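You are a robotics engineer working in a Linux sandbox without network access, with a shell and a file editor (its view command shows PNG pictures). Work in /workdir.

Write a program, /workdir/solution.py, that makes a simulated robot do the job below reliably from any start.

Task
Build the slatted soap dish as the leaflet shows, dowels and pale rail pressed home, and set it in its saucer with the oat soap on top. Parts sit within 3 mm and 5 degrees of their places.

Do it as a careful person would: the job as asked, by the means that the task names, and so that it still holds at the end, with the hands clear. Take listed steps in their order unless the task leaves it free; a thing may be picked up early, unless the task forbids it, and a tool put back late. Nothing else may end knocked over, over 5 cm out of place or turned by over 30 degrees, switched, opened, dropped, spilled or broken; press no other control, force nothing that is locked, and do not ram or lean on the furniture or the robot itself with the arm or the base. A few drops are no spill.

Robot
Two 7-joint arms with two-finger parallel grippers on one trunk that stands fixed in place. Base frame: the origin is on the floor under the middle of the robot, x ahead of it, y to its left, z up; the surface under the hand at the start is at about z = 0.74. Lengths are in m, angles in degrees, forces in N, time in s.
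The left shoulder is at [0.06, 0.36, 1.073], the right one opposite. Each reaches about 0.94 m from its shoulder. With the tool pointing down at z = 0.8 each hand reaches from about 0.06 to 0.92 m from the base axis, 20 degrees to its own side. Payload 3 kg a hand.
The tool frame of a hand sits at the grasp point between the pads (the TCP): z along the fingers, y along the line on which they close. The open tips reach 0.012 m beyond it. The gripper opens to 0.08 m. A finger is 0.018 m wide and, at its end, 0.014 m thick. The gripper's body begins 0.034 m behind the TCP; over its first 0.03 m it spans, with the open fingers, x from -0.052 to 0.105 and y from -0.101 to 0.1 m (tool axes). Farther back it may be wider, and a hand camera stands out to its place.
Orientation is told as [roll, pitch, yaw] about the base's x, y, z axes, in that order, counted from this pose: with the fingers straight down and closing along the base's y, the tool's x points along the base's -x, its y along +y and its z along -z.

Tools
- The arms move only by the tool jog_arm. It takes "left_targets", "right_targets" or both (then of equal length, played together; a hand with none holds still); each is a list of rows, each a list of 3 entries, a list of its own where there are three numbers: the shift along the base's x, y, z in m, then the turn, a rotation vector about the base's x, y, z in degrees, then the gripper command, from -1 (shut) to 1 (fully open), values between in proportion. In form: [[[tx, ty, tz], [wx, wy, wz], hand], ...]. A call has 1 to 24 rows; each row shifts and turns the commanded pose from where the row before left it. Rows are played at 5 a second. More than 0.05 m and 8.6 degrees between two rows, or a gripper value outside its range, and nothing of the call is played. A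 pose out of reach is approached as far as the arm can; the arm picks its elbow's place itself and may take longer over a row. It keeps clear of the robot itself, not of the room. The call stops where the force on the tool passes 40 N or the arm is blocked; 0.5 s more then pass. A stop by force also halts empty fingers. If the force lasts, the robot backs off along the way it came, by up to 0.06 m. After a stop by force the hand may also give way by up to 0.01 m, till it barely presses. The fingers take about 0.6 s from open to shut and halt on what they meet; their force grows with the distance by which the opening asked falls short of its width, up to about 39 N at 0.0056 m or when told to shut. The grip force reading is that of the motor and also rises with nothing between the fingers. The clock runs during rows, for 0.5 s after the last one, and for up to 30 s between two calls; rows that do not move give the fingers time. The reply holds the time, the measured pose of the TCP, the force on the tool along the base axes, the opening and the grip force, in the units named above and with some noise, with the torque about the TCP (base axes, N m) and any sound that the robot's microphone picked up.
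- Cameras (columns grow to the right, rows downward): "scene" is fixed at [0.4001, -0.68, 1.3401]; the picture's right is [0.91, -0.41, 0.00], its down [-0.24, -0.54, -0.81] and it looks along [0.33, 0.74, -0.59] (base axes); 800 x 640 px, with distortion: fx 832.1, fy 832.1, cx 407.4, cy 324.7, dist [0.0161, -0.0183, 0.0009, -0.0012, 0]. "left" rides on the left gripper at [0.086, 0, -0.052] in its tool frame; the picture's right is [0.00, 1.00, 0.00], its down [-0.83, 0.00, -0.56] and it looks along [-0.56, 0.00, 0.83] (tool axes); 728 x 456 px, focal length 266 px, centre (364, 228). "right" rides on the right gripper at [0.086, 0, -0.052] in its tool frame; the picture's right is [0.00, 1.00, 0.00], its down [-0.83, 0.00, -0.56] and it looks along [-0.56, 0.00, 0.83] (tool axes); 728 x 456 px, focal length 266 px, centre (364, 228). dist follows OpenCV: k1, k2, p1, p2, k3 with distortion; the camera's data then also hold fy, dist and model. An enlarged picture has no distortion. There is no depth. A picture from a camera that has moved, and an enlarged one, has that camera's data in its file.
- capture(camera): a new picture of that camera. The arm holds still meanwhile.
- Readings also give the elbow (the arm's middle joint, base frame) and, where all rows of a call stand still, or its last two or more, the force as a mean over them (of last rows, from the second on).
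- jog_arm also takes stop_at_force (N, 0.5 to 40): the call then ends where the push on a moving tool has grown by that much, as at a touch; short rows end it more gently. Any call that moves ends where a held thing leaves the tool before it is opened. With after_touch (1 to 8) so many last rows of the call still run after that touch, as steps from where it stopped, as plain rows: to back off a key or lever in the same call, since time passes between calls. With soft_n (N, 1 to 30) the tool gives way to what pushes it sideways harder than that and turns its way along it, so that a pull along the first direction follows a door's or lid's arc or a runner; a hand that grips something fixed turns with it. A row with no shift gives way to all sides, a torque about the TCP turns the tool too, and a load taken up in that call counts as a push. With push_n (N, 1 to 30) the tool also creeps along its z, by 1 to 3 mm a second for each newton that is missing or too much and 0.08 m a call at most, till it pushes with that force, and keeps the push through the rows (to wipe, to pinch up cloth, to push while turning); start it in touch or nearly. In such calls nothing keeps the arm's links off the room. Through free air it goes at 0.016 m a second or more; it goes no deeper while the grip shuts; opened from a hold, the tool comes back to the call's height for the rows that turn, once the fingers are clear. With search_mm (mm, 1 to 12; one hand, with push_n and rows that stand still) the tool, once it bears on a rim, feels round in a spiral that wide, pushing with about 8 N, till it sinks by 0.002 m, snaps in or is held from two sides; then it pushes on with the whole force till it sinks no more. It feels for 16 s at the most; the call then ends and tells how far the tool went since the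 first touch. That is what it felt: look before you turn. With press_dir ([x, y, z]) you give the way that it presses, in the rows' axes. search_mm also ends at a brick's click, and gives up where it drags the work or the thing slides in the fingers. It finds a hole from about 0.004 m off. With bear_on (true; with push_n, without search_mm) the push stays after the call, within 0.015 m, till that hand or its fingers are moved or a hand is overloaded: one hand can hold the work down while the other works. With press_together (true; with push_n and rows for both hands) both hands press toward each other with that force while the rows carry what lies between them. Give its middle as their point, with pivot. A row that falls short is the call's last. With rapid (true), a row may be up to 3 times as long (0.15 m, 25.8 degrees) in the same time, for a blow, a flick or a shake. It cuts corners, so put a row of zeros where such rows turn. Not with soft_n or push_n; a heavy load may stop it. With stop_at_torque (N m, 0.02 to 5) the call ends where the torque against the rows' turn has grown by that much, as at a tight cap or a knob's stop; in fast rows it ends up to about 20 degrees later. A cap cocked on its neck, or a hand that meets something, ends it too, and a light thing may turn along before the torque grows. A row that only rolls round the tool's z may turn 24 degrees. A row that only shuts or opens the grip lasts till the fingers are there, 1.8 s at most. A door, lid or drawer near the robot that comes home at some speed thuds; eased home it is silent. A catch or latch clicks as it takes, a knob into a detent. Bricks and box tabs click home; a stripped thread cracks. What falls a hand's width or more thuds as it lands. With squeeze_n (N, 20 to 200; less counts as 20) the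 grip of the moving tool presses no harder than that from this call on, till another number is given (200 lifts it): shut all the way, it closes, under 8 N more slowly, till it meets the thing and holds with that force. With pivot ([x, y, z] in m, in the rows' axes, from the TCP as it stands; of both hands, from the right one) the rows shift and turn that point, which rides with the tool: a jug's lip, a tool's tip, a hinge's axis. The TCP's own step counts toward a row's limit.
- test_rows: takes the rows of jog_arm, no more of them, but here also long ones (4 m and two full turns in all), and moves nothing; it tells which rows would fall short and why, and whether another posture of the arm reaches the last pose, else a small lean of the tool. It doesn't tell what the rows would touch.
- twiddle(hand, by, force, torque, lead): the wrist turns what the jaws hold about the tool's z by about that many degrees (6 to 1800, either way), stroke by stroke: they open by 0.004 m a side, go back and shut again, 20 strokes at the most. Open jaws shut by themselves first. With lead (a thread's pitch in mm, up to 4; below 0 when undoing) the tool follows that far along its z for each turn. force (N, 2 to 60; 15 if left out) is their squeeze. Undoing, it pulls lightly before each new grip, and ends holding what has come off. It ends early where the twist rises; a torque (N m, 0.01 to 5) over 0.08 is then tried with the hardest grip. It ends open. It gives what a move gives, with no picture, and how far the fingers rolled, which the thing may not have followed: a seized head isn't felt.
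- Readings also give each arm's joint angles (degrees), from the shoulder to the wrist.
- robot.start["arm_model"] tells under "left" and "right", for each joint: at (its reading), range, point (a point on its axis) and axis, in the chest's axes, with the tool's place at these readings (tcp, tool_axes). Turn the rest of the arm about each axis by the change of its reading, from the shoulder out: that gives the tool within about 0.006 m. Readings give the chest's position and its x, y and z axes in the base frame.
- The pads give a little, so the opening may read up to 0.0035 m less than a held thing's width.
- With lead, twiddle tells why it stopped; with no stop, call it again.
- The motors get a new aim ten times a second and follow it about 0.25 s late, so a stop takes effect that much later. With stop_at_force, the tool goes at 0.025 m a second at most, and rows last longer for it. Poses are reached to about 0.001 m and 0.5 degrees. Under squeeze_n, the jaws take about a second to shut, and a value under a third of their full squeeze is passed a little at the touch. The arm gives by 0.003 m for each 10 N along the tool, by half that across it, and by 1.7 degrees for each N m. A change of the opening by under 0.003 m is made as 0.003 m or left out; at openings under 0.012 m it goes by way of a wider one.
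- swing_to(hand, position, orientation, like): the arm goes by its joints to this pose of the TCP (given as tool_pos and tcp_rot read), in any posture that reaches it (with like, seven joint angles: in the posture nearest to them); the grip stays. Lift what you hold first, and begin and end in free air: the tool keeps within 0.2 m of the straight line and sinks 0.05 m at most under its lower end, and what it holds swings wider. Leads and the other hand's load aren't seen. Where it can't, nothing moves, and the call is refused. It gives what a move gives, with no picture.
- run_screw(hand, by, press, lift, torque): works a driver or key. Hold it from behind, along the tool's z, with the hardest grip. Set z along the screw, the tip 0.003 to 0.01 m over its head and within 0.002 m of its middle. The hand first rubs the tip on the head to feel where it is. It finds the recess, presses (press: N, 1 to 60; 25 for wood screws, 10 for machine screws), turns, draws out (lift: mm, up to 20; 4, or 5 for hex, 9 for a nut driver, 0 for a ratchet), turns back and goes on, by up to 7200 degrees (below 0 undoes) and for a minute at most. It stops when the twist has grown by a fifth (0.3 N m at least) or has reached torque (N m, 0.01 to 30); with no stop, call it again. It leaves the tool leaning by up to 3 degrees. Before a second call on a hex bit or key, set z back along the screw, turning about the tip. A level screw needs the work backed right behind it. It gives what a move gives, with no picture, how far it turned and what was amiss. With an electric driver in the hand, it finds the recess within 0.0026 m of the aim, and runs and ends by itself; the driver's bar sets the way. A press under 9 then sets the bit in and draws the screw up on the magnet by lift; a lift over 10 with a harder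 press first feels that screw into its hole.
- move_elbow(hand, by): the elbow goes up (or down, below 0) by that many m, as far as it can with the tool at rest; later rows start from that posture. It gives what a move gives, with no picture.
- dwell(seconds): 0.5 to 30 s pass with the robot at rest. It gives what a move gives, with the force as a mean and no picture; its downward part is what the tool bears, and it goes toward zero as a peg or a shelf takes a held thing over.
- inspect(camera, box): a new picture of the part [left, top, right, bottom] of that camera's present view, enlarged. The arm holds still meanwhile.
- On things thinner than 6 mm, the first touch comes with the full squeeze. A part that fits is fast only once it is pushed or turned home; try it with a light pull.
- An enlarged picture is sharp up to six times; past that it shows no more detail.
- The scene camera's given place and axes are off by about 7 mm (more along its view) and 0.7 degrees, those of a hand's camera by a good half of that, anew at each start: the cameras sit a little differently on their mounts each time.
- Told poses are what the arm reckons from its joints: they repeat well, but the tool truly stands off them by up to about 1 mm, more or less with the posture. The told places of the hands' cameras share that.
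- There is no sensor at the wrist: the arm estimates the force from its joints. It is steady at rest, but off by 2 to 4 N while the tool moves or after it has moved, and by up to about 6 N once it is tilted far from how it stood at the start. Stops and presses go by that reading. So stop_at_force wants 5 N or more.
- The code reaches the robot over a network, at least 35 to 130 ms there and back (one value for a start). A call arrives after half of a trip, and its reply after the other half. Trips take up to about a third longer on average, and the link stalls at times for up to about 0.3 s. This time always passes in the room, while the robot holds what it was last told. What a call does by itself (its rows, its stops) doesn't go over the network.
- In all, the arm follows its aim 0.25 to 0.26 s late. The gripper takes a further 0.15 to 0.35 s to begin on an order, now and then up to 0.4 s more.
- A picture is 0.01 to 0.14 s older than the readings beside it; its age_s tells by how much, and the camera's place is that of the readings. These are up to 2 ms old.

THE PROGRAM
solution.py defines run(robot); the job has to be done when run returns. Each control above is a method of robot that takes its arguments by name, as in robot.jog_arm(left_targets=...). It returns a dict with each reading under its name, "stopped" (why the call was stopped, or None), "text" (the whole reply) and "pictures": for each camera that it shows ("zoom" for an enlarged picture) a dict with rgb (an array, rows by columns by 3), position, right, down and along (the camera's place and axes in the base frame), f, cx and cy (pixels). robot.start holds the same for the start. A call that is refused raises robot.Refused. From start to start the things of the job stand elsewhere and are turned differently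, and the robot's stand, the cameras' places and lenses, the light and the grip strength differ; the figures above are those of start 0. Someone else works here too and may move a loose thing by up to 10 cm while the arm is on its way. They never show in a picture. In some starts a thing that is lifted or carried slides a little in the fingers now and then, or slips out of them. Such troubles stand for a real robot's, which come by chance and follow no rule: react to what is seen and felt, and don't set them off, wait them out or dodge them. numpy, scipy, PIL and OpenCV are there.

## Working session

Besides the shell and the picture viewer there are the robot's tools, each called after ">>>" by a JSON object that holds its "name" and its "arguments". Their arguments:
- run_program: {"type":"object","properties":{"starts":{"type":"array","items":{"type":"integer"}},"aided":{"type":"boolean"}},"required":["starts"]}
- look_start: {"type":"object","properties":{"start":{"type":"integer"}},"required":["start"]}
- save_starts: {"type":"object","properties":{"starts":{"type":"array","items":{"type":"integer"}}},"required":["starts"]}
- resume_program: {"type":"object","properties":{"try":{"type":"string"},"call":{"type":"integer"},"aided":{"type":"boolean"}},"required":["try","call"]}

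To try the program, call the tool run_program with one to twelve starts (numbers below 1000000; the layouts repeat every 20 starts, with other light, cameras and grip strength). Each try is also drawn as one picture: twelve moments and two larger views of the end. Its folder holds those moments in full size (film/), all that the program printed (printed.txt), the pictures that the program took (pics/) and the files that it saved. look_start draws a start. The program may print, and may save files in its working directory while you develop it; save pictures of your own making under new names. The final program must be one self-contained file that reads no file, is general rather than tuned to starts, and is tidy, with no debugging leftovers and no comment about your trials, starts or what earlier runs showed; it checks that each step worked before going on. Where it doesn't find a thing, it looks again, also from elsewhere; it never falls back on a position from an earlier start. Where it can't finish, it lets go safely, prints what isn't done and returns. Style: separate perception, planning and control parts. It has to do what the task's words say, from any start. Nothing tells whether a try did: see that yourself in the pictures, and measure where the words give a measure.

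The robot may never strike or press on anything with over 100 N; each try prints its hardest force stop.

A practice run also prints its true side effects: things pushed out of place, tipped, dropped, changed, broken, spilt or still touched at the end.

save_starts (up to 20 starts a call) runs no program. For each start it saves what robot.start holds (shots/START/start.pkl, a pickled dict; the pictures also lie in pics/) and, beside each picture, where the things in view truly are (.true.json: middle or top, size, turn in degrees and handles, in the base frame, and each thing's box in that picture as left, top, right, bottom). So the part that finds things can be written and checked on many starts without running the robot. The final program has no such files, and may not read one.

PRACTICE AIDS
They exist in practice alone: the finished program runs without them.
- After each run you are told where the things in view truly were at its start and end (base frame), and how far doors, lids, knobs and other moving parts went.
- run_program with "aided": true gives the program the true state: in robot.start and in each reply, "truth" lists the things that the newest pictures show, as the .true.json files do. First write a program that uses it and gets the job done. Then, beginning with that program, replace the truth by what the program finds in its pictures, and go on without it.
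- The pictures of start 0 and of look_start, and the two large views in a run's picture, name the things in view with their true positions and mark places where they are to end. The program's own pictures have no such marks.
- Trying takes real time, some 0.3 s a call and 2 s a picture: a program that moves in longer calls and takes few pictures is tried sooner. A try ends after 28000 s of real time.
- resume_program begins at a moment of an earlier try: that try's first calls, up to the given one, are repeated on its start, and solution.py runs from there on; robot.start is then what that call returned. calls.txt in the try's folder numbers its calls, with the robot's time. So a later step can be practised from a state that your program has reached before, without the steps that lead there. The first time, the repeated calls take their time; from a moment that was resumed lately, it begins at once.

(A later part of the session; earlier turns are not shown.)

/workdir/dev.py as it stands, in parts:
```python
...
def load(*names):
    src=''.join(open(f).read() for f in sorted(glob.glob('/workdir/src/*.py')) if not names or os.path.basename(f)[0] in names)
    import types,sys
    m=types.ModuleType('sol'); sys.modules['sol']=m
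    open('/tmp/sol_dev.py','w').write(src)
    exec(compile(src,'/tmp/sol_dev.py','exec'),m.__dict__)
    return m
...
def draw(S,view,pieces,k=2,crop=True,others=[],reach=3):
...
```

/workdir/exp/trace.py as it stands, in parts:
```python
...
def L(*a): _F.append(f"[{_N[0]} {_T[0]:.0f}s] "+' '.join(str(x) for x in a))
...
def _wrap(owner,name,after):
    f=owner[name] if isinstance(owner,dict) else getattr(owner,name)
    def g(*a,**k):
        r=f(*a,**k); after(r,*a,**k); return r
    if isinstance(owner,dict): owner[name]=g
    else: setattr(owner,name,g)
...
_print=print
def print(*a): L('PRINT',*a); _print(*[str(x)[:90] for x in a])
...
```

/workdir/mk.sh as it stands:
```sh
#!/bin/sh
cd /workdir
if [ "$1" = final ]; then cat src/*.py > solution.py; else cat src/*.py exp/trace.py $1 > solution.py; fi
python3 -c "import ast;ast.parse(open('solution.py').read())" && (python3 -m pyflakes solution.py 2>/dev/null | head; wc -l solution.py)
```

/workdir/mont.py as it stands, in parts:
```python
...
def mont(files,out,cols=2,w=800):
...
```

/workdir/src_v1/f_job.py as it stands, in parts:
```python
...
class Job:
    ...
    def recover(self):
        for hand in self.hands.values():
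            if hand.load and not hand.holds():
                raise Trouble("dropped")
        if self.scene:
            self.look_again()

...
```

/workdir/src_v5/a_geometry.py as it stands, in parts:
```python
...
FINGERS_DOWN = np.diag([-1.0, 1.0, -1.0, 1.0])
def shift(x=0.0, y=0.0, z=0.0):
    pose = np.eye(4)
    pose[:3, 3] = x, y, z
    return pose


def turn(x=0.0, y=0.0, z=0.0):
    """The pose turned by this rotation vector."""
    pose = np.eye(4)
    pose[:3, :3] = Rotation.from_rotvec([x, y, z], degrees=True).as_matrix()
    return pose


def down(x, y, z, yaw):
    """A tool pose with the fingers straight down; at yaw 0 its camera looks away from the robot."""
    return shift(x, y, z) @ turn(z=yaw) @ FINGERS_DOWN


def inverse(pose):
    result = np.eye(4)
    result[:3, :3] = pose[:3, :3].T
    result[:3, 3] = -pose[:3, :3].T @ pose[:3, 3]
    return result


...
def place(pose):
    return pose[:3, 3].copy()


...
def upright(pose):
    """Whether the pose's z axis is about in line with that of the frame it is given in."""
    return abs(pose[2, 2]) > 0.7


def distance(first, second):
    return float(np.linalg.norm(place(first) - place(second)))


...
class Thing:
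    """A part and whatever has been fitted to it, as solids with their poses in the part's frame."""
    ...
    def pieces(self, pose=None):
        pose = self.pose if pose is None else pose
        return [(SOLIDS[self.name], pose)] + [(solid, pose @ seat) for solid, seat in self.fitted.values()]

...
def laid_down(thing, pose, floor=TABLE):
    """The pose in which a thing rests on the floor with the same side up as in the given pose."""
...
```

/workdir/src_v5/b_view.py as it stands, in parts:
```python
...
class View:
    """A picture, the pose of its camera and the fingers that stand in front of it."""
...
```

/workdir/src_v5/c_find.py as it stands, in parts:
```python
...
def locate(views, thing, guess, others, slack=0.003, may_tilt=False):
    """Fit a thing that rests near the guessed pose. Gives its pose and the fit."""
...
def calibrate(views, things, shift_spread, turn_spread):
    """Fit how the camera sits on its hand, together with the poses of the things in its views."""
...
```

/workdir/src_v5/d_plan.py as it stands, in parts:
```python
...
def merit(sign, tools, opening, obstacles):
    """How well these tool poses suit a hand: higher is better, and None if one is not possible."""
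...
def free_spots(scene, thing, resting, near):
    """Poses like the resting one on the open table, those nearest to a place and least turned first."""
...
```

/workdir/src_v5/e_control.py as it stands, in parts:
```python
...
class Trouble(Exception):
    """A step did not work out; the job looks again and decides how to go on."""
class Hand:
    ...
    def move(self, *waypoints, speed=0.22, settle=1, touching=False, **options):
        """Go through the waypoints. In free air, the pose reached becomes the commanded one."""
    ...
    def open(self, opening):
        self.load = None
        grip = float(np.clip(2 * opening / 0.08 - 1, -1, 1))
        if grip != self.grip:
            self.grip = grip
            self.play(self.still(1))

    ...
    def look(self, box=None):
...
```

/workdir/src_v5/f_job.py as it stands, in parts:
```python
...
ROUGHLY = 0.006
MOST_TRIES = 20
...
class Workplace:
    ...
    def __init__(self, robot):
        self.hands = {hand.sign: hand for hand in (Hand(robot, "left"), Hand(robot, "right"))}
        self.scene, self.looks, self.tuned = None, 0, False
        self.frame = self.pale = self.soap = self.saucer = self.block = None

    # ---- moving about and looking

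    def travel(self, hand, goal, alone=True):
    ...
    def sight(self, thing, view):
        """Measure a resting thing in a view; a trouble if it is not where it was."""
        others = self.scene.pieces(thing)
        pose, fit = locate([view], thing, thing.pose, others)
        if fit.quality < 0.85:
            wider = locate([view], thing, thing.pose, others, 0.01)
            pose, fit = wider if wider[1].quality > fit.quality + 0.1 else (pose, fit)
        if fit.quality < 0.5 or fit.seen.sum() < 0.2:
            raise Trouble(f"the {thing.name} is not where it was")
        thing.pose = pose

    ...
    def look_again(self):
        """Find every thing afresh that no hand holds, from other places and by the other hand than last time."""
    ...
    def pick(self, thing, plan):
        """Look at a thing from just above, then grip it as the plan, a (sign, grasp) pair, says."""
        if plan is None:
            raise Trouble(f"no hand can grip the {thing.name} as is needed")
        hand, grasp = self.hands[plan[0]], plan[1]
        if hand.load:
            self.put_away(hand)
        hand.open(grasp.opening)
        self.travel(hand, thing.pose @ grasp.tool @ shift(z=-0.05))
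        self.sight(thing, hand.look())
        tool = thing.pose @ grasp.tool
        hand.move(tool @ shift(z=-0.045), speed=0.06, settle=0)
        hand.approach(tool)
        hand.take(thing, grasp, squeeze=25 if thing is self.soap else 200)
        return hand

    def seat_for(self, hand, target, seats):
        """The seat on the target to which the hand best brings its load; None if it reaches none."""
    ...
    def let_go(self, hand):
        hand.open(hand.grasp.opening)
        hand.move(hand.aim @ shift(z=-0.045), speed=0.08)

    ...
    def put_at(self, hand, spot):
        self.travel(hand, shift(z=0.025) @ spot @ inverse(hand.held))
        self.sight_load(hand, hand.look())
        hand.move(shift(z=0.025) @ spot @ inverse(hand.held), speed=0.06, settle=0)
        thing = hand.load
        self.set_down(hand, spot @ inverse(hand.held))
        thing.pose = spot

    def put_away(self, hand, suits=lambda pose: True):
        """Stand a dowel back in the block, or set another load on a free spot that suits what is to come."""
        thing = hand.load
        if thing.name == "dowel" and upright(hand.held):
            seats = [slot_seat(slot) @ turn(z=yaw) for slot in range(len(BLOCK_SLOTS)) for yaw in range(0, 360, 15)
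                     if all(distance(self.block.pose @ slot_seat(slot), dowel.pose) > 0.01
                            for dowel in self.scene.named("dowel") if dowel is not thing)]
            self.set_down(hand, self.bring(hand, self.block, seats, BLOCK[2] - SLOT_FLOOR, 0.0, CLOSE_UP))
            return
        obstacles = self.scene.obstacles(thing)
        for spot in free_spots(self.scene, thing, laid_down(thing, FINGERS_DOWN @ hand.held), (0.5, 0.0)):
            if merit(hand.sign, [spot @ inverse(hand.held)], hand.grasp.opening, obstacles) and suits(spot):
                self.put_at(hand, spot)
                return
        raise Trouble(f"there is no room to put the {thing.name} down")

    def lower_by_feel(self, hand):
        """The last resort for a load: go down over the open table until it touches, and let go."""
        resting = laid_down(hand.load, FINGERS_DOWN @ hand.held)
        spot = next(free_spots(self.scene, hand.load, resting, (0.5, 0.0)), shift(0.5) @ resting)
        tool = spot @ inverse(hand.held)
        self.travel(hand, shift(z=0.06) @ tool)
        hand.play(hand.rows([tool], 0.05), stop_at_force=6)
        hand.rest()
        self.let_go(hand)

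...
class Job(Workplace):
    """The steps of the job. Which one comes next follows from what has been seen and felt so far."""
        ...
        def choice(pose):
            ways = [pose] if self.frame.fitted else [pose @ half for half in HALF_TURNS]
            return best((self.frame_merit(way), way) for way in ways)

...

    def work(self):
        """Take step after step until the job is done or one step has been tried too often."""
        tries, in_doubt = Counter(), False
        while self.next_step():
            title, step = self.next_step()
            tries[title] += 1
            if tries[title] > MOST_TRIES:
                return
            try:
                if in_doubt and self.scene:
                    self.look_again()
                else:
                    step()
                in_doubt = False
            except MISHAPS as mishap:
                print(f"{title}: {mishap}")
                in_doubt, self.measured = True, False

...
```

View /workdir/v/a.png

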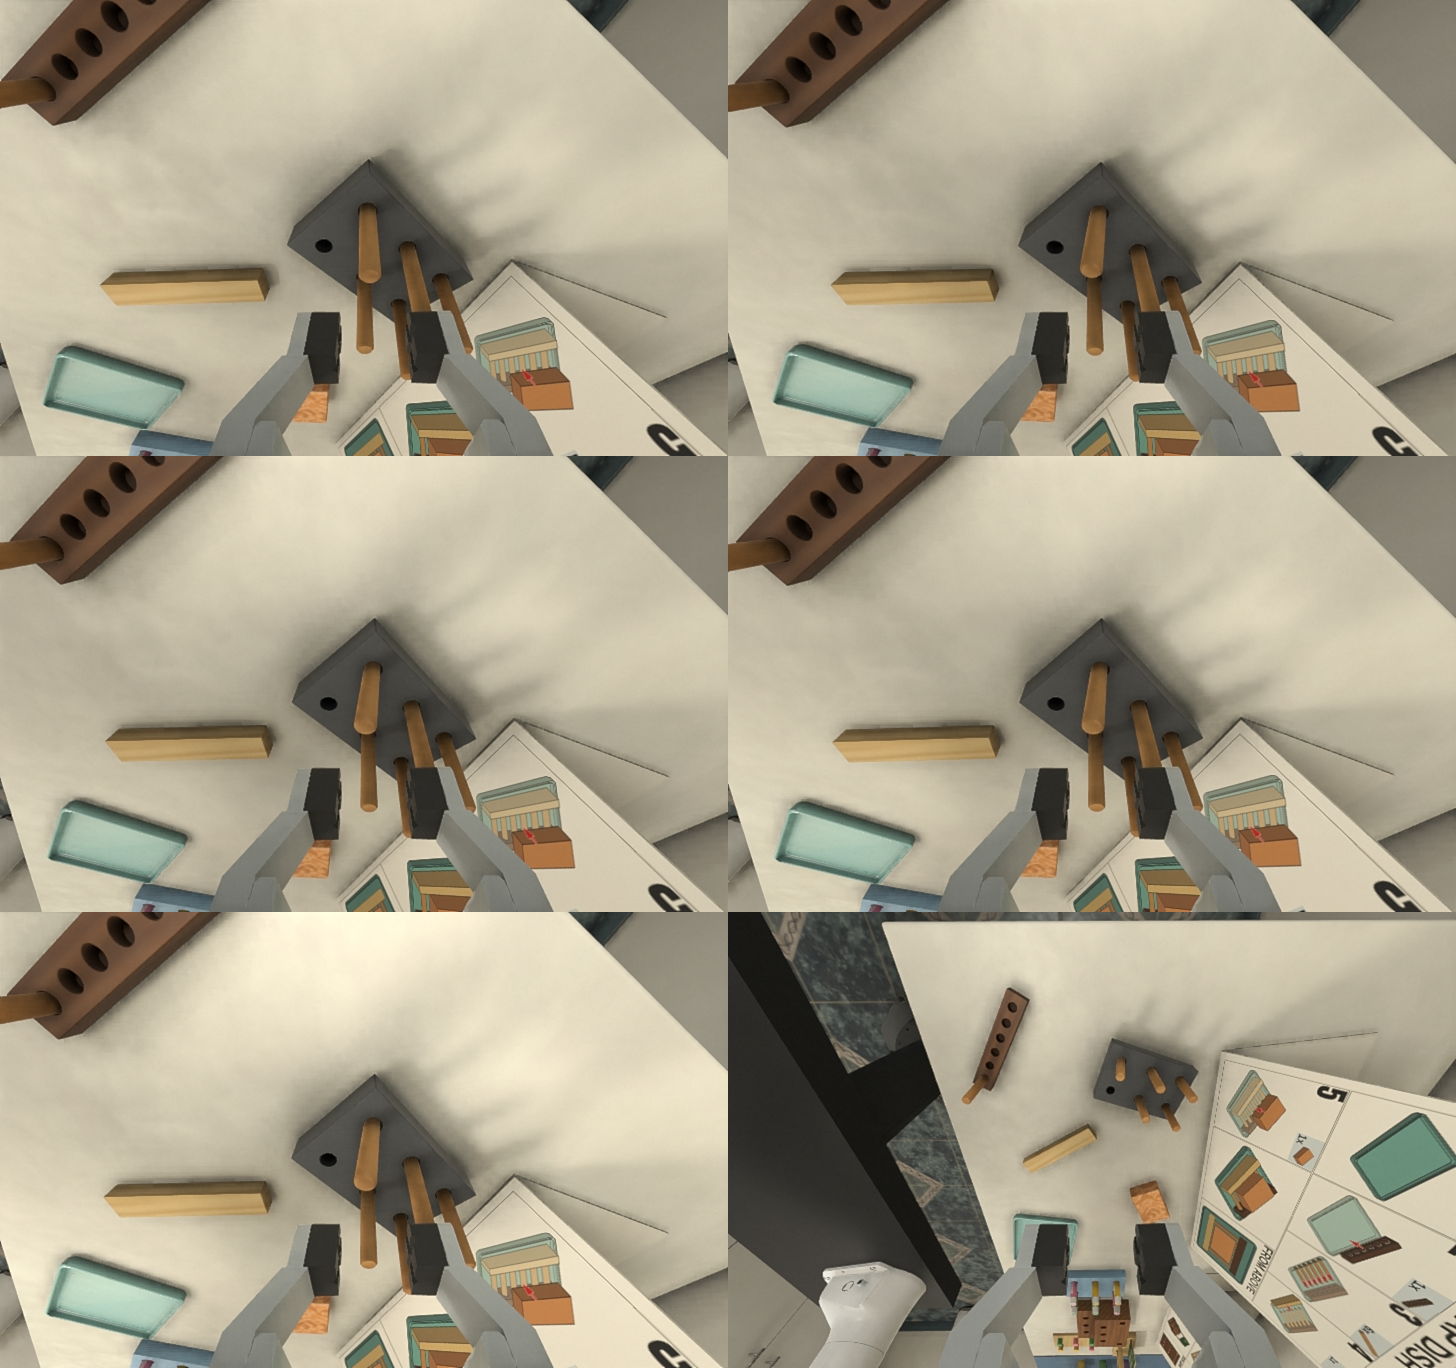

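```bash
cd /workdir && sed -n 60,206p src/a_geometry.py; cat > t17.py <<'EOF'
import dev,json,cv2,numpy as np
from mont import mont
S=dev.load()
CAM=np.eye(4); CAM[:3,0]=[0,1,0]; CAM[:3,1]=[-0.83,0,-0.56]; CAM[:3,2]=[-0.56,0,0.83]; CAM[:3,:3]=S.Rotation.from_matrix(CAM[:3,:3]).as_matrix(); CAM[:3,3]=[0.086,0,-0.052]
def pv(run,name,opening,white=None):
    j=json.load(open(f'runs/{run}/pics/{name}.json')); j['rgb']=cv2.imread(f'runs/{run}/pics/{name}.png')[:,:,::-1]
    T=S.shift(*j['position']); T[:3,:3]=S.Rotation.from_matrix(np.column_stack([j[k] for k in ('right','down','along')])).as_matrix()
    return S.View(j,T@S.inverse(CAM),opening,np.zeros(6),white)
if __name__=='__main__':
    R='048_start126'
    vs=[pv(R,n+'_left',0.08) for n in ('006','010','012','015')]
    th=[S.Thing('dark rail',S.shift(.434,.216,.7475)@S.turn(z=58)),S.Thing('pale rail',S.shift(.496,.052,.7475)@S.turn(z=-148)),S.Thing('soap',S.shift(.654,-.067,.753)@S.turn(z=-66)),S.Thing('saucer',S.shift(.447,-.187,.7465)@S.turn(z=-100)),S.Thing('block',S.shift(.617,.166,.752)@S.turn(z=-18))]
    S.calibrate(vs,th,0.006,0.4)
    v2=[pv(R,n+'_left',0.08) for n in ('043','046','048')]
    for v in v2: v.mount=vs[0].mount
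    S.calibrate(v2,th[:1],0.0015,0.1); m=v2[0].mount; print(m)
    ds=[S.Thing('dowel',S.shift(x,y,0.783)) for x,y in ((.585,.198),(.623,.186),(.611,.147),(.661,.173),(.649,.135))]
    others=[p for t in th+ds[1:] for p in t.pieces()]
    ims=[]
    for n in ('085','114','127','145','157'):
        v=pv(R,n+'_left',0.024,vs[0].white); v.mount=m
        for sl in (0.003,0.01):
            p,f=S.locate([v],ds[0],ds[0].pose,others,sl); print(n,sl,S.place(p),round(f.quality,2),f.seen)
        ims.append(dev.draw(S,v,ds[0].pieces(p),6,True,others))
        p,f=S.locate([v],ds[0],ds[0].pose,others,0.003,True); print('   tilt',S.place(p),f.values,round(f.quality,2),f.seen)
        ims.append(dev.draw(S,v,ds[0].pieces(p),6,True,others))
    mont(ims,'v/a.png',10,150)
EOF
python3 t17.py
```

```text
def inverse(pose):
    result = np.eye(4)
    result[:3, :3] = pose[:3, :3].T
    result[:3, 3] = -pose[:3, :3].T @ pose[:3, 3]
    return result


def apply(pose, points):
    return np.asarray(points) @ pose[:3, :3].T + pose[:3, 3]


def place(pose):
    return pose[:3, 3].copy()


def heading(vector):
    return np.degrees(np.arctan2(vector[1], vector[0]))


def wrap(angle, period=360.0):
    return (angle + period / 2) % period - period / 2


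def rotation_between(first, second):
    """Rotation vector, in base axes, that takes the first pose's axes to the second's."""
    return Rotation.from_matrix(second[:3, :3] @ first[:3, :3].T).as_rotvec(degrees=True)


def upright(pose):
    """Whether the pose's z axis is about in line with that of the frame it is given in."""
    return abs(pose[2, 2]) > 0.7


def distance(first, second):
    return float(np.linalg.norm(place(first) - place(second)))


def nudged(pose, step):
    """The pose shifted by step[:3] and turned about its origin by step[3:], in base axes."""
    return shift(*(place(pose) + step[:3])) @ turn(*step[3:6]) @ shift(*-place(pose)) @ pose


class Solid:
    """A convex piece of a thing, with the name of its colour."""

    def __init__(self, corners, colour=None):
        self.corners = np.asarray(corners, float)
        self.colour = colour
        self.planes = np.unique(ConvexHull(self.corners).equations.round(7), axis=0)
        spans = [np.linspace(low, high, int((high - low) / 0.005) + 2)
                 for low, high in zip(self.corners.min(axis=0), self.corners.max(axis=0))]
        grid = box_corners(*spans)
        self.skin = grid[np.abs(self.gap(grid)) < 0.002]

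    def gap(self, points):
        """Roughly how far each point, given in the solid's frame, lies outside it."""
        return (points @ self.planes[:, :3].T + self.planes[:, 3]).max(axis=1)

    def hides(self, eye, points, margin=0.0):
        """Which of the points the solid, grown by the margin, hides from the eye."""
        start = self.planes[:, :3] @ eye + self.planes[:, 3] - margin
        slope = (points - eye) @ self.planes[:, :3].T
        slope[np.abs(slope) < 1e-12] = 1e-12
        crossing = -start / slope
        enter = np.where(slope < 0, crossing, 0.0).max(axis=1)
        leave = np.where(slope > 0, crossing, 1.0).min(axis=1)
        return np.maximum(enter, 0.0) < np.minimum(leave, 1.0)


def box_corners(xs, ys, zs):
    return np.array(list(itertools.product(xs, ys, zs)), float)


def bevelled_box(size, bevel, colour):
    signs = box_corners((-1, 1), (-1, 1), (-1, 1))
    return Solid(np.vstack([signs * (size / 2 - bevel * (1 - axis)) for axis in np.eye(3)]), colour)


def rounded_prism(half_x, half_y, profile, colour, steps=7):
    """Rings of (corner radius, height) about the corners of a rectangle."""
    corners = []
    for quarter, (sx, sy) in enumerate(((1, 1), (-1, 1), (-1, -1), (1, -1))):
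        for angle in np.radians(90 * quarter + np.linspace(0, 90, steps)):
            corners += [(sx * half_x + r * np.cos(angle), sy * half_y + r * np.sin(angle), z)
                        for r, z in profile]
    return Solid(np.unique(np.round(corners, 7), axis=0), colour)


SOLIDS = {
    "dark rail": bevelled_box(RAIL, 0.0004, "dark"),
    "pale rail": bevelled_box(RAIL, 0.0004, "pale"),
    "soap": bevelled_box(SOAP, 0.002, "soap"),
    "block": bevelled_box(BLOCK, 0.0004, "grey"),
    "dowel": rounded_prism(0, 0, [(0.004, -0.038), (0.005, -0.037), (0.005, 0.037), (0.004, 0.038)],
                           "dowel"),
    "saucer": rounded_prism(0.065, 0.054, [(0.003, -0.0065), (0.007, -0.005), (0.009, -0.002), (0.009, 0.0045),
                                           (0.0075, 0.0065)], "teal"),
}

FINGER = [
    Solid(box_corners((-0.009, 0.009), (0.0, 0.014), (-0.008, FINGERTIP))),
    Solid(np.vstack([box_corners((-0.010, 0.010), (0.007, 0.016), (-0.006,)),
                     box_corners((-0.011, 0.011), (0.013, 0.028), (-0.036,))])),
]


class Thing:
    """A part and whatever has been fitted to it, as solids with their poses in the part's frame."""

    def __init__(self, name, pose):
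        self.name, self.pose = name, pose
        self.fitted = {}

    def pieces(self, pose=None):
        pose = self.pose if pose is None else pose
        return [(SOLIDS[self.name], pose)] + [(solid, pose @ seat) for solid, seat in self.fitted.values()]

    def skin(self, pose=None):
        return np.vstack([apply(own, solid.skin) for solid, own in self.pieces(pose)])


def laid_down(thing, pose, floor=TABLE):
    """The pose in which a thing rests on the floor with the same side up as in the given pose."""
    axis = np.abs(pose[2, :3]).argmax()
    swing, _ = Rotation.align_vectors([[0, 0, 1]], [pose[:3, axis] * np.sign(pose[2, axis])])
    level = nudged(pose, [0, 0, 0, *swing.as_rotvec(degrees=True)])
    lowest = min(apply(own, solid.corners)[:, 2].min() for solid, own in thing.pieces(level))
    return shift(z=floor - lowest) @ level


def dowel_seat(hole):
    """Where a dowel that is home in this hole stands in the dark rail's frame."""
    return shift(HOLES[hole], 0, RAIL_SPACING / 2)


def slot_seat(slot):
    """Where a dowel in this slot stands in the block's frame."""
    return shift(*BLOCK_SLOTS[slot], SLOT_FLOOR + (DOWEL_LENGTH - BLOCK[2]) / 2)


HALF_TURNS = [np.eye(4), turn(z=180)]
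PALE_SEAT = shift(z=RAIL_SPACING)
DISH_TURNS = [half @ flip for half in HALF_TURNS for flip in (np.eye(4), PALE_SEAT @ turn(x=180))]
DISH_SEATS = [shift(0, -RAIL_SPACING / 2, SAUCER_FLOOR + (RAIL[1] - SAUCER[2]) / 2) @ turn(x=-90) @ way
              for way in DISH_TURNS]                                        # in the saucer's frame
SOAP_SEATS = [way @ shift(0, -DOWEL_RADIUS - SOAP[2] / 2, RAIL_SPACING / 2) @ turn(x=90)
              for way in DISH_TURNS]                                        # in the dark rail's frame
[-0.0033  0.0007  0.0043 -0.0425 -0.0672  0.4487]
085 0.003 [0.5856 0.1975 0.783 ] 0.98 [0.4357]
085 0.01 [0.5856 0.1975 0.783 ] 0.98 [0.4429]
   tilt [0.5852 0.1981 0.7833] [0.0002 0.0001 0.0928 0.0003 0.8844 0.307 ] 0.98 [0.4429]
114 0.003 [0.5842 0.1977 0.783 ] 0.15 [0.4286]
114 0.01 [0.58   0.2035 0.783 ] 0.17 [0.4286]
   tilt [0.5838 0.1989 0.7824] [-0.0012  0.0009  0.054  -0.0006 -1.9114 -6.2243] 1.0 [0.4643]
127 0.003 [0.5826 0.1997 0.783 ] 0.2 [0.4286]
127 0.01 [0.5802 0.2032 0.783 ] 0.21 [0.4357]
   tilt [0.5835 0.199  0.7823] [-0.0015  0.001   0.0352 -0.0007 -1.9402 -6.3309] 1.0 [0.4643]
145 0.003 [0.5833 0.1991 0.783 ] 0.25 [0.4357]
145 0.01 [0.5804 0.2029 0.783 ] 0.2 [0.4357]
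   tilt [0.5836 0.1989 0.7823] [-0.0014  0.0009  0.0584 -0.0007 -1.2475 -6.0151] 0.98 [0.4714]
157 0.003 [0.5831 0.1994 0.783 ] 0.21 [0.4357]
157 0.01 [0.5805 0.2032 0.783 ] 0.19 [0.4429]
   tilt [0.5837 0.1989 0.7825] [-0.0013  0.0009  0.0336 -0.0005 -1.659  -6.2114] 0.99 [0.4857]
```

```bash
cd /workdir && cat ed.py && python3 - <<'EOF'
import re
F='/workdir/src/f_job.py'
s=open(F).read()
def rep(a,b):
    global s
    assert s.count(a)==1,(s.count(a),a)
    s=s.replace(a,b)
rep('''        if fit.quality < 0.85:
            wider = locate([view], thing, thing.pose, others, 0.01)
            pose, fit = wider if wider[1].quality > fit.quality + 0.1 else (pose, fit)
''','''        may_lean = thing.name == "dowel"        # it has play in the block's slot
        for slack, may_tilt in [(0.01, False)] + may_lean * [(0.003, True)]:
            if fit.quality < 0.85:
                freer = locate([view], thing, thing.pose, others, slack, may_tilt)
                pose, fit = freer if freer[1].quality > fit.quality + 0.1 else (pose, fit)
''')
rep('''        self.frame = self.pale = self.soap = self.saucer = self.block = None

''','''        self.frame = self.pale = self.soap = self.saucer = self.block = None
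        self.disputed = []          # poses that a survey gave and a close look did not bear out

''')
rep('''        """Look at a thing from just above, then grip it as the plan, a (sign, grasp) pair, says."""
''','''        """Look at a thing from just above, then grip it as the plan, a (sign, grasp) pair, says.

        Where that look is unclear, the hand goes on only once three surveys have agreed on the place.
        """
''')
rep('''        self.sight(thing, hand.look())
        tool = thing.pose @ grasp.tool
''','''        try:
            self.sight(thing, hand.look())
        except Trouble:
            self.disputed.append(thing.pose)
            if sum(distance(thing.pose, pose) < ROUGHLY for pose in self.disputed) < 3:
                raise
        tool = thing.pose @ grasp.tool
''')
rep('''                if in_doubt and self.scene:
                    self.look_again()
''','''                if in_doubt and self.scene:
                    self.recover(afresh=tries[title] > MOST_TRIES // 3)
''')
rep('''    def work(self):
''','''    def recover(self, afresh):
        """Take stock after a mishap. To start a step afresh, the hands first put down what they hold."""
        for hand in self.hands.values():
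            if afresh and hand.load:
                self.lower_by_feel(hand)
        self.look_again()

    def work(self):
''')
open(F,'w').write(s)
EOF
cat exp/fault2.py exp/fault3.py
```

```text
A,B,C,D,E_,F=['/workdir/src/'+n for n in ('a_geometry.py','b_view.py','c_find.py','d_plan.py','e_control.py','f_job.py')]
def sub(p,a,b,new):
    s=open(p).read(); i=s.index(a); j=s.index(b,i) if b else len(s)
    open(p,'w').write(s[:i]+new+s[j:])
def rep(p,a,b):
    s=open(p).read(); assert s.count(a)==1,(s.count(a),a); open(p,'w').write(s.replace(a,b))

# ---- fault injection: the upright dish slips out at the start of the lift, on the way, or at the meeting
import random
_CNT=Counter(); _RNG=[None]; _WHEN=[None]
_mv=Hand.move
def _fmove(h,*w,**k):
    if _RNG[0] is None:
        _RNG[0]=random.Random(str(h.robot.start['left_tool_pos'])+str(h.robot.start['pictures']['left']['position']))
        _WHEN[0]=_RNG[0].choice([0,0,0,1,1,2])
    if h.load and h.load.name=='dark rail' and 'pale rail' in h.load.fitted and upright(h.held) and distance(h.aim,w[-1])>0.015:
        n=_CNT['moves']; _CNT['moves']+=1
        if n==_WHEN[0]:
            g=2*(h.opening+0.012)/0.08-1
            rows=h.rows(list(w),k.get('speed',0.22))[:20]
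            a=_RNG[0].randrange(0,len(rows)) if n else 0
            rows=rows[:a+4]
            rows=[[r[0],r[1],g if i>=a else r[2]] for i,r in enumerate(rows)]+[[[0,0,0],[0,0,0],g]]*2
            h.play(rows); h.rest(); h.rest()
            L('FAULT',n,a,place(h.pose)); _print('FAULT',n,a,place(h.pose))
            h.check_load()
    return _mv(h,*w,**k)
Hand.move=_fmove

# ---- fault injection: force the job to give up while a hand holds something
import random
MOST_TRIES=2
_KIND=[None]
_bring=Workplace.bring; _put=Workplace.put_away
def _fbring(j,h,target,*a,**k):
    if _KIND[0] is None:
        r=random.Random(str(h.robot.start['pictures']['left']['position']))
        _KIND[0]=(r.choice(['dowel','pale rail']), r.random()<0.6); _print('FAULT',_KIND[0])
    if h.load.name==_KIND[0][0] and target is j.frame:
        j.travel(h, shift(z=0.06)@h.aim); raise Trouble('forced')
    return _bring(j,h,target,*a,**k)
def _fput(j,h,*a,**k):
    if _KIND[0] and _KIND[0][1]: raise Trouble('forced: no room')
    return _put(j,h,*a,**k)
Job.bring=_fbring; Job.put_away=_fput
```

```bash
cd /workdir && python3 - <<'EOF'
from ed import *
rep(F,'''    def put_away(self, hand, suits=lambda pose: True):
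''','''    def spots_for(self, hand):
        """The free spots on the table on which the hand can set its load down."""
        thing, obstacles = hand.load, self.scene.obstacles(hand.load)
        return (spot for spot in free_spots(self.scene, thing, laid_down(thing, FINGERS_DOWN @ hand.held), (0.5, 0.0))
                if merit(hand.sign, [spot @ inverse(hand.held)], hand.grasp.opening, obstacles) is not None)

    def put_away(self, hand, suits=lambda pose: True):
''')
rep(F,'''        obstacles = self.scene.obstacles(thing)
        for spot in free_spots(self.scene, thing, laid_down(thing, FINGERS_DOWN @ hand.held), (0.5, 0.0)):
            if merit(hand.sign, [spot @ inverse(hand.held)], hand.grasp.opening, obstacles) and suits(spot):
                self.put_at(hand, spot)
                return
        raise Trouble(f"there is no room to put the {thing.name} down")
''','''        spot = next(filter(suits, self.spots_for(hand)), None)
        if spot is None:
            raise Trouble(f"there is no room to put the {thing.name} down")
        self.put_at(hand, spot)
''')
rep(F,'''        resting = laid_down(hand.load, FINGERS_DOWN @ hand.held)
        spot = next(free_spots(self.scene, hand.load, resting, (0.5, 0.0)), shift(0.5) @ resting)
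''','''        spot = next(self.spots_for(hand), shift(0.5) @ laid_down(hand.load, FINGERS_DOWN @ hand.held))
''')
EOF
cat > exp/fault5.py <<'EOF'

# ---- fault injection: leaning dowels, unclear close looks, loads that can't be made out
import random, inspect as _insp
_S={}
def _rng(h):
    if 'r' not in _S:
        _S['r']=r=random.Random(str(h.robot.start['pictures']['left']['position']))
        _S['blind']=r.choice(['soap','pale rail','dowel']); _S['load']=r.choice(['soap','pale rail','dowel','dark rail']); _S['leans']=0
        _print('FAULT blind',_S['blind'],'load',_S['load'])
    return _S['r']
_pick=Job.pick
def _fpick(j,thing,plan):
    h=_pick(j,thing,plan); r=_rng(h); _S['grip']=_S.get('grip',0)+1
    if thing.name=='dowel' and upright(thing.pose) and thing.pose[2,3]>0.781 and _S['leans']<3 and _S.get('last')!=len(j.frame.fitted) and r.random()<0.6:
        _S['leans']+=1; _S['last']=len(j.frame.fitted)
        a=r.uniform(0,6.28); foot=shift(*place(thing.pose)-[0,0,0.029])
        h.move(foot@turn(5*np.cos(a),5*np.sin(a))@inverse(foot)@h.aim,speed=0.02,settle=2,touching=True)
        j.let_go(h); L('FAULT lean',round(np.degrees(a))); raise Trouble('FAULT lean')
    return h
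Job.pick=_fpick
_sight=Job.sight
def _fsight(j,thing,view):
    _rng(j.hands[1])
    if _insp.stack()[1].function=='pick' and thing.name==_S['blind'] and (thing.name!='dowel' or len(j.frame.fitted)==5): raise Trouble('FAULT blind')
    return _sight(j,thing,view)
Job.sight=_fsight
_sl=Job.sight_load
def _fsl(j,h,view):
    if h.load.name==_S['load'] and _S.setdefault('bad',_S['grip'])==_S['grip']: raise Trouble('FAULT load')
    return _sl(j,h,view)
Job.sight_load=_fsl
_wrap(Job,'lower_by_feel',lambda r,j,h: L('  DID lower_by_feel',place(h.pose)))
EOF
./mk.sh exp/fault5.py
```

```text
1888 solution.py
```

>>> {"name": "run_program", "arguments": {"starts": [126,1,8,13,15,18], "aided": true}}

```text
start 126: the program ran to its end; ended at 851 s after 501 calls; force stops 0; side effects: none; picture: runs/049_start126/film.png
truly, at the start (base frame, m): drip saucer middle [0.447, -0.187, 0.746], turned -100.0 degrees; dark rail middle [0.434, 0.216, 0.747], turned 58.0 degrees; oat soap middle [0.654, -0.067, 0.753], turned -66.0 degrees; slat dowel middle [0.585, 0.198, 0.783], turned 72.0 degrees; slat dowel middle [0.573, 0.159, 0.783], turned 72.0 degrees; slat dowel middle [0.623, 0.186, 0.783], turned 72.0 degrees; slat dowel middle [0.611, 0.147, 0.783], turned 72.0 degrees; slat dowel middle [0.661, 0.173, 0.783], turned 72.0 degrees; slat dowel middle [0.649, 0.135, 0.783], turned 72.0 degrees; pale rail middle [0.496, 0.052, 0.747], turned -148.0 degrees; rose lip balm middle [0.505, -0.332, 0.776], turned -125.0 degrees; honey lip balm middle [0.555, -0.332, 0.776], turned -25.0 degrees; dowel block middle [0.617, 0.166, 0.752], turned -108.0 degrees; honey lip balm middle [0.605, -0.332, 0.776], turned -100.0 degrees; mint lip balm middle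 [0.505, -0.378, 0.776], turned -75.0 degrees; mint lip balm middle [0.555, -0.378, 0.776], turned -150.0 degrees
truly, at the end (base frame, m): drip saucer middle [0.447, -0.187, 0.746], turned -100.0 degrees; dark rail middle [0.483, -0.194, 0.758], turned -100.0 degrees; oat soap middle [0.448, -0.187, 0.775], turned -100.0 degrees; slat dowel middle [0.456, -0.14, 0.757], turned -100.0 degrees; slat dowel middle [0.445, -0.197, 0.757], turned -102.0 degrees; slat dowel middle [0.449, -0.178, 0.757], turned -100.0 degrees; slat dowel middle [0.452, -0.159, 0.757], turned -100.0 degrees; slat dowel middle [0.439, -0.236, 0.757], turned -100.0 degrees; slat dowel middle [0.442, -0.217, 0.757], turned -100.0 degrees; pale rail middle [0.411, -0.181, 0.758], turned 80.0 degrees; mint lip balm middle [0.505, -0.378, 0.776], turned -75.0 degrees; rose lip balm middle [0.505, -0.332, 0.776], turned -125.0 degrees; mint lip balm middle [0.555, -0.378, 0.776], turned -150.0 degrees; display stand middle [0.575, -0.54, 0.766], turned -90.0 degrees; honey lip balm middle [0.555, -0.332, 0.776], turned -25.0 degrees; rose lip balm middle [0.605, -0.378, 0.776], turned -50.0 degrees
FAULT blind pale rail load dowel
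fit dowel 1: FAULT lean
fit dowel 1: FAULT load
fit dowel 1: FAULT load
fit dowel 1: FAULT load
fit dowel 2: FAULT lean
fit dowel 3: FAULT lean
fit the pale rail: FAULT blind
fit the pale rail: FAULT blind
The dish is built and lies in its saucer with the soap.

start 1: the program ran to its end; ended at 1019 s after 538 calls; force stops 0; side effects: none; picture: runs/049_start1/film.png
truly, at the start (base frame, m): drip saucer middle [0.68, -0.033, 0.746], turned -170.0 degrees; dark rail middle [0.511, -0.206, 0.747], turned 69.0 degrees; oat soap middle [0.702, -0.198, 0.753], turned 144.0 degrees; slat dowel middle [0.479, 0.008, 0.783], turned 80.0 degrees; slat dowel middle [0.472, -0.032, 0.783], turned 80.0 degrees; slat dowel middle [0.518, 0.0, 0.783], turned 80.0 degrees; slat dowel middle [0.511, -0.039, 0.783], turned 80.0 degrees; slat dowel middle [0.558, -0.007, 0.783], turned 80.0 degrees; slat dowel middle [0.55, -0.046, 0.783], turned 80.0 degrees; pale rail middle [0.63, -0.321, 0.747], turned 140.0 degrees; leaflet middle [0.881, -0.014, 0.873], turned -92.0 degrees; rose lip balm middle [0.555, -0.432, 0.776], turned -125.0 degrees; honey lip balm middle [0.605, -0.432, 0.776], turned -25.0 degrees; honey lip balm middle [0.655, -0.432, 0.776], turned -100.0 degrees; dowel block middle [0.515, -0.019, 0.752], turned -100.0 degrees; mint lip balm middle [0.555, -0.478, 0.776], turned -75.0 degrees
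truly, at the end (base frame, m): drip saucer middle [0.68, -0.033, 0.746], turned -170.0 degrees; dark rail middle [0.674, 0.002, 0.758], turned 10.0 degrees; oat soap middle [0.681, -0.032, 0.775], turned -169.0 degrees; slat dowel middle [0.652, -0.039, 0.757], turned 11.0 degrees; slat dowel middle [0.71, -0.028, 0.757], turned 11.0 degrees; slat dowel middle [0.671, -0.035, 0.757], turned 11.0 degrees; slat dowel middle [0.729, -0.025, 0.757], turned 11.0 degrees; slat dowel middle [0.691, -0.032, 0.757], turned 11.0 degrees; slat dowel middle [0.633, -0.042, 0.757], turned -170.0 degrees; pale rail middle [0.688, -0.07, 0.758], turned 10.0 degrees; mint lip balm middle [0.555, -0.478, 0.776], turned -75.0 degrees; rose lip balm middle [0.555, -0.432, 0.776], turned -125.0 degrees; mint lip balm middle [0.605, -0.478, 0.776], turned -150.0 degrees; honey lip balm middle [0.605, -0.432, 0.776], turned -25.0 degrees; pouring block middle [0.605, -0.455, 0.75], turned -90.0 degrees; rose lip balm middle [0.655, -0.478, 0.776], turned -50.0 degrees
FAULT blind soap load dowel
fit dowel 1: FAULT load
fit dowel 1: FAULT load
fit dowel 1: FAULT load
fit dowel 1: FAULT load
fit dowel 2: FAULT lean
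fit dowel 3: FAULT lean
fit dowel 5: FAULT lean
lay the soap on the dish: FAULT blind
lay the soap on the dish: FAULT blind
The dish is built and lies in its saucer with the soap.

start 8: the program ran to its end; ended at 1092 s after 583 calls; force stops 0; side effects: none; picture: runs/049_start8/film.png
truly, at the start (base frame, m): drip saucer middle [0.572, 0.009, 0.746], turned -81.0 degrees; dark rail middle [0.428, -0.285, 0.747], turned 126.0 degrees; oat soap middle [0.627, -0.218, 0.753], turned -68.0 degrees; slat dowel middle [0.5, 0.24, 0.783], turned 92.0 degrees; slat dowel middle [0.502, 0.2, 0.783], turned 92.0 degrees; slat dowel middle [0.54, 0.241, 0.783], turned 92.0 degrees; slat dowel middle [0.542, 0.201, 0.783], turned 92.0 degrees; slat dowel middle [0.58, 0.243, 0.783], turned 92.0 degrees; slat dowel middle [0.582, 0.203, 0.783], turned 92.0 degrees; pale rail middle [0.457, 0.077, 0.747], turned -83.0 degrees; honey lip balm middle [0.555, -0.382, 0.776], turned -100.0 degrees; honey lip balm middle [0.505, -0.382, 0.776], turned -25.0 degrees; dowel block middle [0.541, 0.221, 0.752], turned -88.0 degrees; rose lip balm middle [0.555, -0.428, 0.776], turned -50.0 degrees; leaflet middle [0.802, -0.034, 0.873], turned -89.0 degrees; mint lip balm middle [0.505, -0.428, 0.776], turned -150.0 degrees
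truly, at the end (base frame, m): drip saucer middle [0.572, 0.009, 0.746], turned -81.0 degrees; dark rail middle [0.608, 0.014, 0.758], turned -81.0 degrees; oat soap middle [0.573, 0.008, 0.775], turned 98.0 degrees; slat dowel middle [0.573, -0.001, 0.757], turned -80.0 degrees; slat dowel middle [0.564, 0.057, 0.757], turned -81.0 degrees; slat dowel middle [0.576, -0.02, 0.757], turned -80.0 degrees; slat dowel middle [0.567, 0.037, 0.757], turned -81.0 degrees; slat dowel middle [0.579, -0.039, 0.757], turned -81.0 degrees; slat dowel middle [0.57, 0.018, 0.757], turned -81.0 degrees; pale rail middle [0.536, 0.003, 0.758], turned 99.0 degrees; mint lip balm middle [0.455, -0.428, 0.776], turned -75.0 degrees; rose lip balm middle [0.455, -0.382, 0.776], turned -125.0 degrees; mint lip balm middle [0.505, -0.428, 0.776], turned -150.0 degrees; honey lip balm middle [0.505, -0.382, 0.776], turned -25.0 degrees; rose lip balm middle [0.555, -0.428, 0.776], turned -50.0 degrees; display stand middle [0.525, -0.59, 0.766], turned -90.0 degrees
FAULT blind dowel load soap
fit dowel 1: FAULT lean
fit dowel 2: FAULT lean
fit dowel 3: FAULT lean
fit dowel 6: FAULT blind
fit dowel 6: FAULT blind
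lay the soap on the dish: FAULT load
lay the soap on the dish: FAULT load
lay the soap on the dish: FAULT load
lay the soap on the dish: FAULT load
The dish is built and lies in its saucer with the soap.

start 13: the program ran to its end; ended at 1082 s after 645 calls; force stops 0; side effects: none; picture: runs/049_start13/film.png
truly, at the start (base frame, m): drip saucer middle [0.632, -0.092, 0.746], turned -119.0 degrees; dark rail middle [0.476, -0.239, 0.747], turned -9.0 degrees; oat soap middle [0.619, -0.293, 0.753], turned -62.0 degrees; slat dowel middle [0.386, 0.023, 0.783], turned 118.0 degrees; slat dowel middle [0.405, -0.013, 0.783], turned 118.0 degrees; slat dowel middle [0.422, 0.041, 0.783], turned 118.0 degrees; slat dowel middle [0.44, 0.006, 0.783], turned 118.0 degrees; slat dowel middle [0.457, 0.06, 0.783], turned 118.0 degrees; slat dowel middle [0.476, 0.025, 0.783], turned 118.0 degrees; pale rail middle [0.445, -0.355, 0.747], turned 36.0 degrees; rose lip balm middle [0.505, -0.482, 0.776], turned -125.0 degrees; honey lip balm middle [0.555, -0.482, 0.776], turned -25.0 degrees; mint lip balm middle [0.505, -0.528, 0.776], turned -75.0 degrees; honey lip balm middle [0.605, -0.482, 0.776], turned -100.0 degrees; leaflet middle [0.861, -0.071, 0.873], turned -97.0 degrees; mint lip balm middle [0.555, -0.528, 0.776], turned -150.0 degrees
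truly, at the end (base frame, m): drip saucer middle [0.632, -0.092, 0.746], turned -119.0 degrees; dark rail middle [0.666, -0.11, 0.757], turned -119.0 degrees; oat soap middle [0.633, -0.092, 0.775], turned -119.0 degrees; slat dowel middle [0.639, -0.084, 0.757], turned -129.0 degrees; slat dowel middle [0.61, -0.135, 0.757], turned -119.0 degrees; slat dowel middle [0.648, -0.067, 0.757], turned -123.0 degrees; slat dowel middle [0.62, -0.118, 0.757], turned -120.0 degrees; slat dowel middle [0.658, -0.05, 0.757], turned 62.0 degrees; slat dowel middle [0.629, -0.101, 0.757], turned -120.0 degrees; pale rail middle [0.602, -0.074, 0.757], turned -119.0 degrees; rose lip balm middle [0.505, -0.482, 0.776], turned -125.0 degrees; mint lip balm middle [0.505, -0.528, 0.776], turned -75.0 degrees; honey lip balm middle [0.555, -0.482, 0.776], turned -25.0 degrees; mint lip balm middle [0.555, -0.528, 0.776], turned -150.0 degrees; pouring block middle [0.555, -0.505, 0.75], turned -90.0 degrees; honey lip balm middle [0.605, -0.482, 0.776], turned -100.0 degrees
FAULT blind soap load dark rail
fit dowel 2: FAULT lean
fit dowel 4: FAULT lean
fit dowel 5: FAULT lean
lay the dish in the saucer: FAULT load
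lay the dish in the saucer: FAULT load
lay the dish in the saucer: FAULT load
lay the dish in the saucer: FAULT load
lay the soap on the dish: FAULT blind
lay the soap on the dish: FAULT blind
The dish is built and lies in its saucer with the soap.

start 15: the program ran to its end; ended at 1009 s after 543 calls; force stops 0; side effects: none; picture: runs/049_start15/film.png
truly, at the start (base frame, m): drip saucer middle [0.693, 0.008, 0.746], turned -106.0 degrees; dark rail middle [0.522, 0.089, 0.747], turned -73.0 degrees; oat soap middle [0.499, -0.108, 0.753], turned 116.0 degrees; slat dowel middle [0.601, 0.198, 0.783], turned 74.0 degrees; slat dowel middle [0.59, 0.16, 0.783], turned 74.0 degrees; slat dowel middle [0.639, 0.188, 0.783], turned 74.0 degrees; slat dowel middle [0.629, 0.149, 0.783], turned 74.0 degrees; slat dowel middle [0.678, 0.177, 0.783], turned 74.0 degrees; slat dowel middle [0.667, 0.138, 0.783], turned 74.0 degrees; pale rail middle [0.68, -0.235, 0.747], turned 145.0 degrees; dowel block middle [0.634, 0.168, 0.752], turned -106.0 degrees; rose lip balm middle [0.555, -0.382, 0.776], turned -125.0 degrees; honey lip balm middle [0.605, -0.382, 0.776], turned -25.0 degrees; honey lip balm middle [0.655, -0.382, 0.776], turned -100.0 degrees; mint lip balm middle [0.555, -0.428, 0.776], turned -75.0 degrees; pouring block middle [0.605, -0.405, 0.75], turned -90.0 degrees
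truly, at the end (base frame, m): drip saucer middle [0.693, 0.008, 0.746], turned -106.0 degrees; dark rail middle [0.728, -0.003, 0.757], turned 74.0 degrees; oat soap middle [0.692, 0.006, 0.775], turned 73.0 degrees; slat dowel middle [0.696, 0.016, 0.757], turned -106.0 degrees; slat dowel middle [0.707, 0.054, 0.757], turned -107.0 degrees; slat dowel middle [0.685, -0.021, 0.757], turned -106.0 degrees; slat dowel middle [0.702, 0.035, 0.757], turned -106.0 degrees; slat dowel middle [0.68, -0.04, 0.757], turned -106.0 degrees; slat dowel middle [0.691, -0.002, 0.757], turned -106.0 degrees; pale rail middle [0.658, 0.017, 0.757], turned -106.0 degrees; mint lip balm middle [0.555, -0.428, 0.776], turned -75.0 degrees; rose lip balm middle [0.555, -0.382, 0.776], turned -125.0 degrees; mint lip balm middle [0.605, -0.428, 0.776], turned -150.0 degrees; honey lip balm middle [0.605, -0.382, 0.776], turned -25.0 degrees; pouring block middle [0.605, -0.405, 0.75], turned -90.0 degrees; display stand middle [0.625, -0.59, 0.766], turned -90.0 degrees
FAULT blind pale rail load dowel
fit dowel 1: FAULT lean
fit dowel 1: FAULT load
fit dowel 1: FAULT load
fit dowel 1: FAULT load
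fit dowel 2: FAULT lean
fit dowel 3: FAULT lean
fit dowel 6: the dowel slipped out of the left hand
fit the pale rail: FAULT blind
fit the pale rail: FAULT blind
lay the soap on the dish: the soap slipped out of the left hand
The dish is built and lies in its saucer with the soap.

start 18: the program ran to its end; ended at 866 s after 521 calls; force stops 0; side effects: none; picture: runs/049_start18/film.png
truly, at the start (base frame, m): drip saucer middle [0.671, -0.087, 0.746], turned -166.0 degrees; dark rail middle [0.513, -0.02, 0.747], turned -114.0 degrees; oat soap middle [0.606, -0.39, 0.753], turned 61.0 degrees; slat dowel middle [0.593, 0.118, 0.783], turned 90.0 degrees; slat dowel middle [0.593, 0.078, 0.783], turned 90.0 degrees; slat dowel middle [0.633, 0.118, 0.783], turned 90.0 degrees; slat dowel middle [0.633, 0.078, 0.783], turned 90.0 degrees; slat dowel middle [0.673, 0.118, 0.783], turned 90.0 degrees; slat dowel middle [0.673, 0.078, 0.783], turned 90.0 degrees; pale rail middle [0.707, -0.272, 0.747], turned 6.0 degrees; dowel block middle [0.633, 0.098, 0.752], turned -90.0 degrees; rose lip balm middle [0.555, -0.482, 0.776], turned -125.0 degrees; honey lip balm middle [0.605, -0.482, 0.776], turned -25.0 degrees; mint lip balm middle [0.555, -0.528, 0.776], turned -75.0 degrees; honey lip balm middle [0.655, -0.482, 0.776], turned -100.0 degrees; mint lip balm middle [0.605, -0.528, 0.776], turned -150.0 degrees
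truly, at the end (base frame, m): drip saucer middle [0.671, -0.087, 0.746], turned -166.0 degrees; dark rail middle [0.68, -0.123, 0.758], turned 14.0 degrees; oat soap middle [0.671, -0.087, 0.775], turned 14.0 degrees; slat dowel middle [0.681, -0.085, 0.757], turned -166.0 degrees; slat dowel middle [0.719, -0.076, 0.757], turned 14.0 degrees; slat dowel middle [0.662, -0.09, 0.757], turned -167.0 degrees; slat dowel middle [0.7, -0.081, 0.757], turned -167.0 degrees; slat dowel middle [0.624, -0.099, 0.757], turned -167.0 degrees; slat dowel middle [0.643, -0.095, 0.757], turned -167.0 degrees; pale rail middle [0.663, -0.052, 0.758], turned -166.0 degrees; rose lip balm middle [0.555, -0.482, 0.776], turned -125.0 degrees; mint lip balm middle [0.555, -0.528, 0.776], turned -75.0 degrees; honey lip balm middle [0.605, -0.482, 0.776], turned -25.0 degrees; mint lip balm middle [0.605, -0.528, 0.776], turned -150.0 degrees; pouring block middle [0.605, -0.505, 0.75], turned -90.0 degrees; honey lip balm middle [0.655, -0.482, 0.776], turned -100.0 degrees
FAULT blind dowel load dowel
fit dowel 1: FAULT lean
fit dowel 1: FAULT load
fit dowel 1: FAULT load
fit dowel 1: FAULT load
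fit dowel 3: FAULT lean
fit dowel 4: FAULT lean
fit dowel 6: FAULT blind
fit dowel 6: FAULT blind
The dish is built and lies in its saucer with the soap.
```

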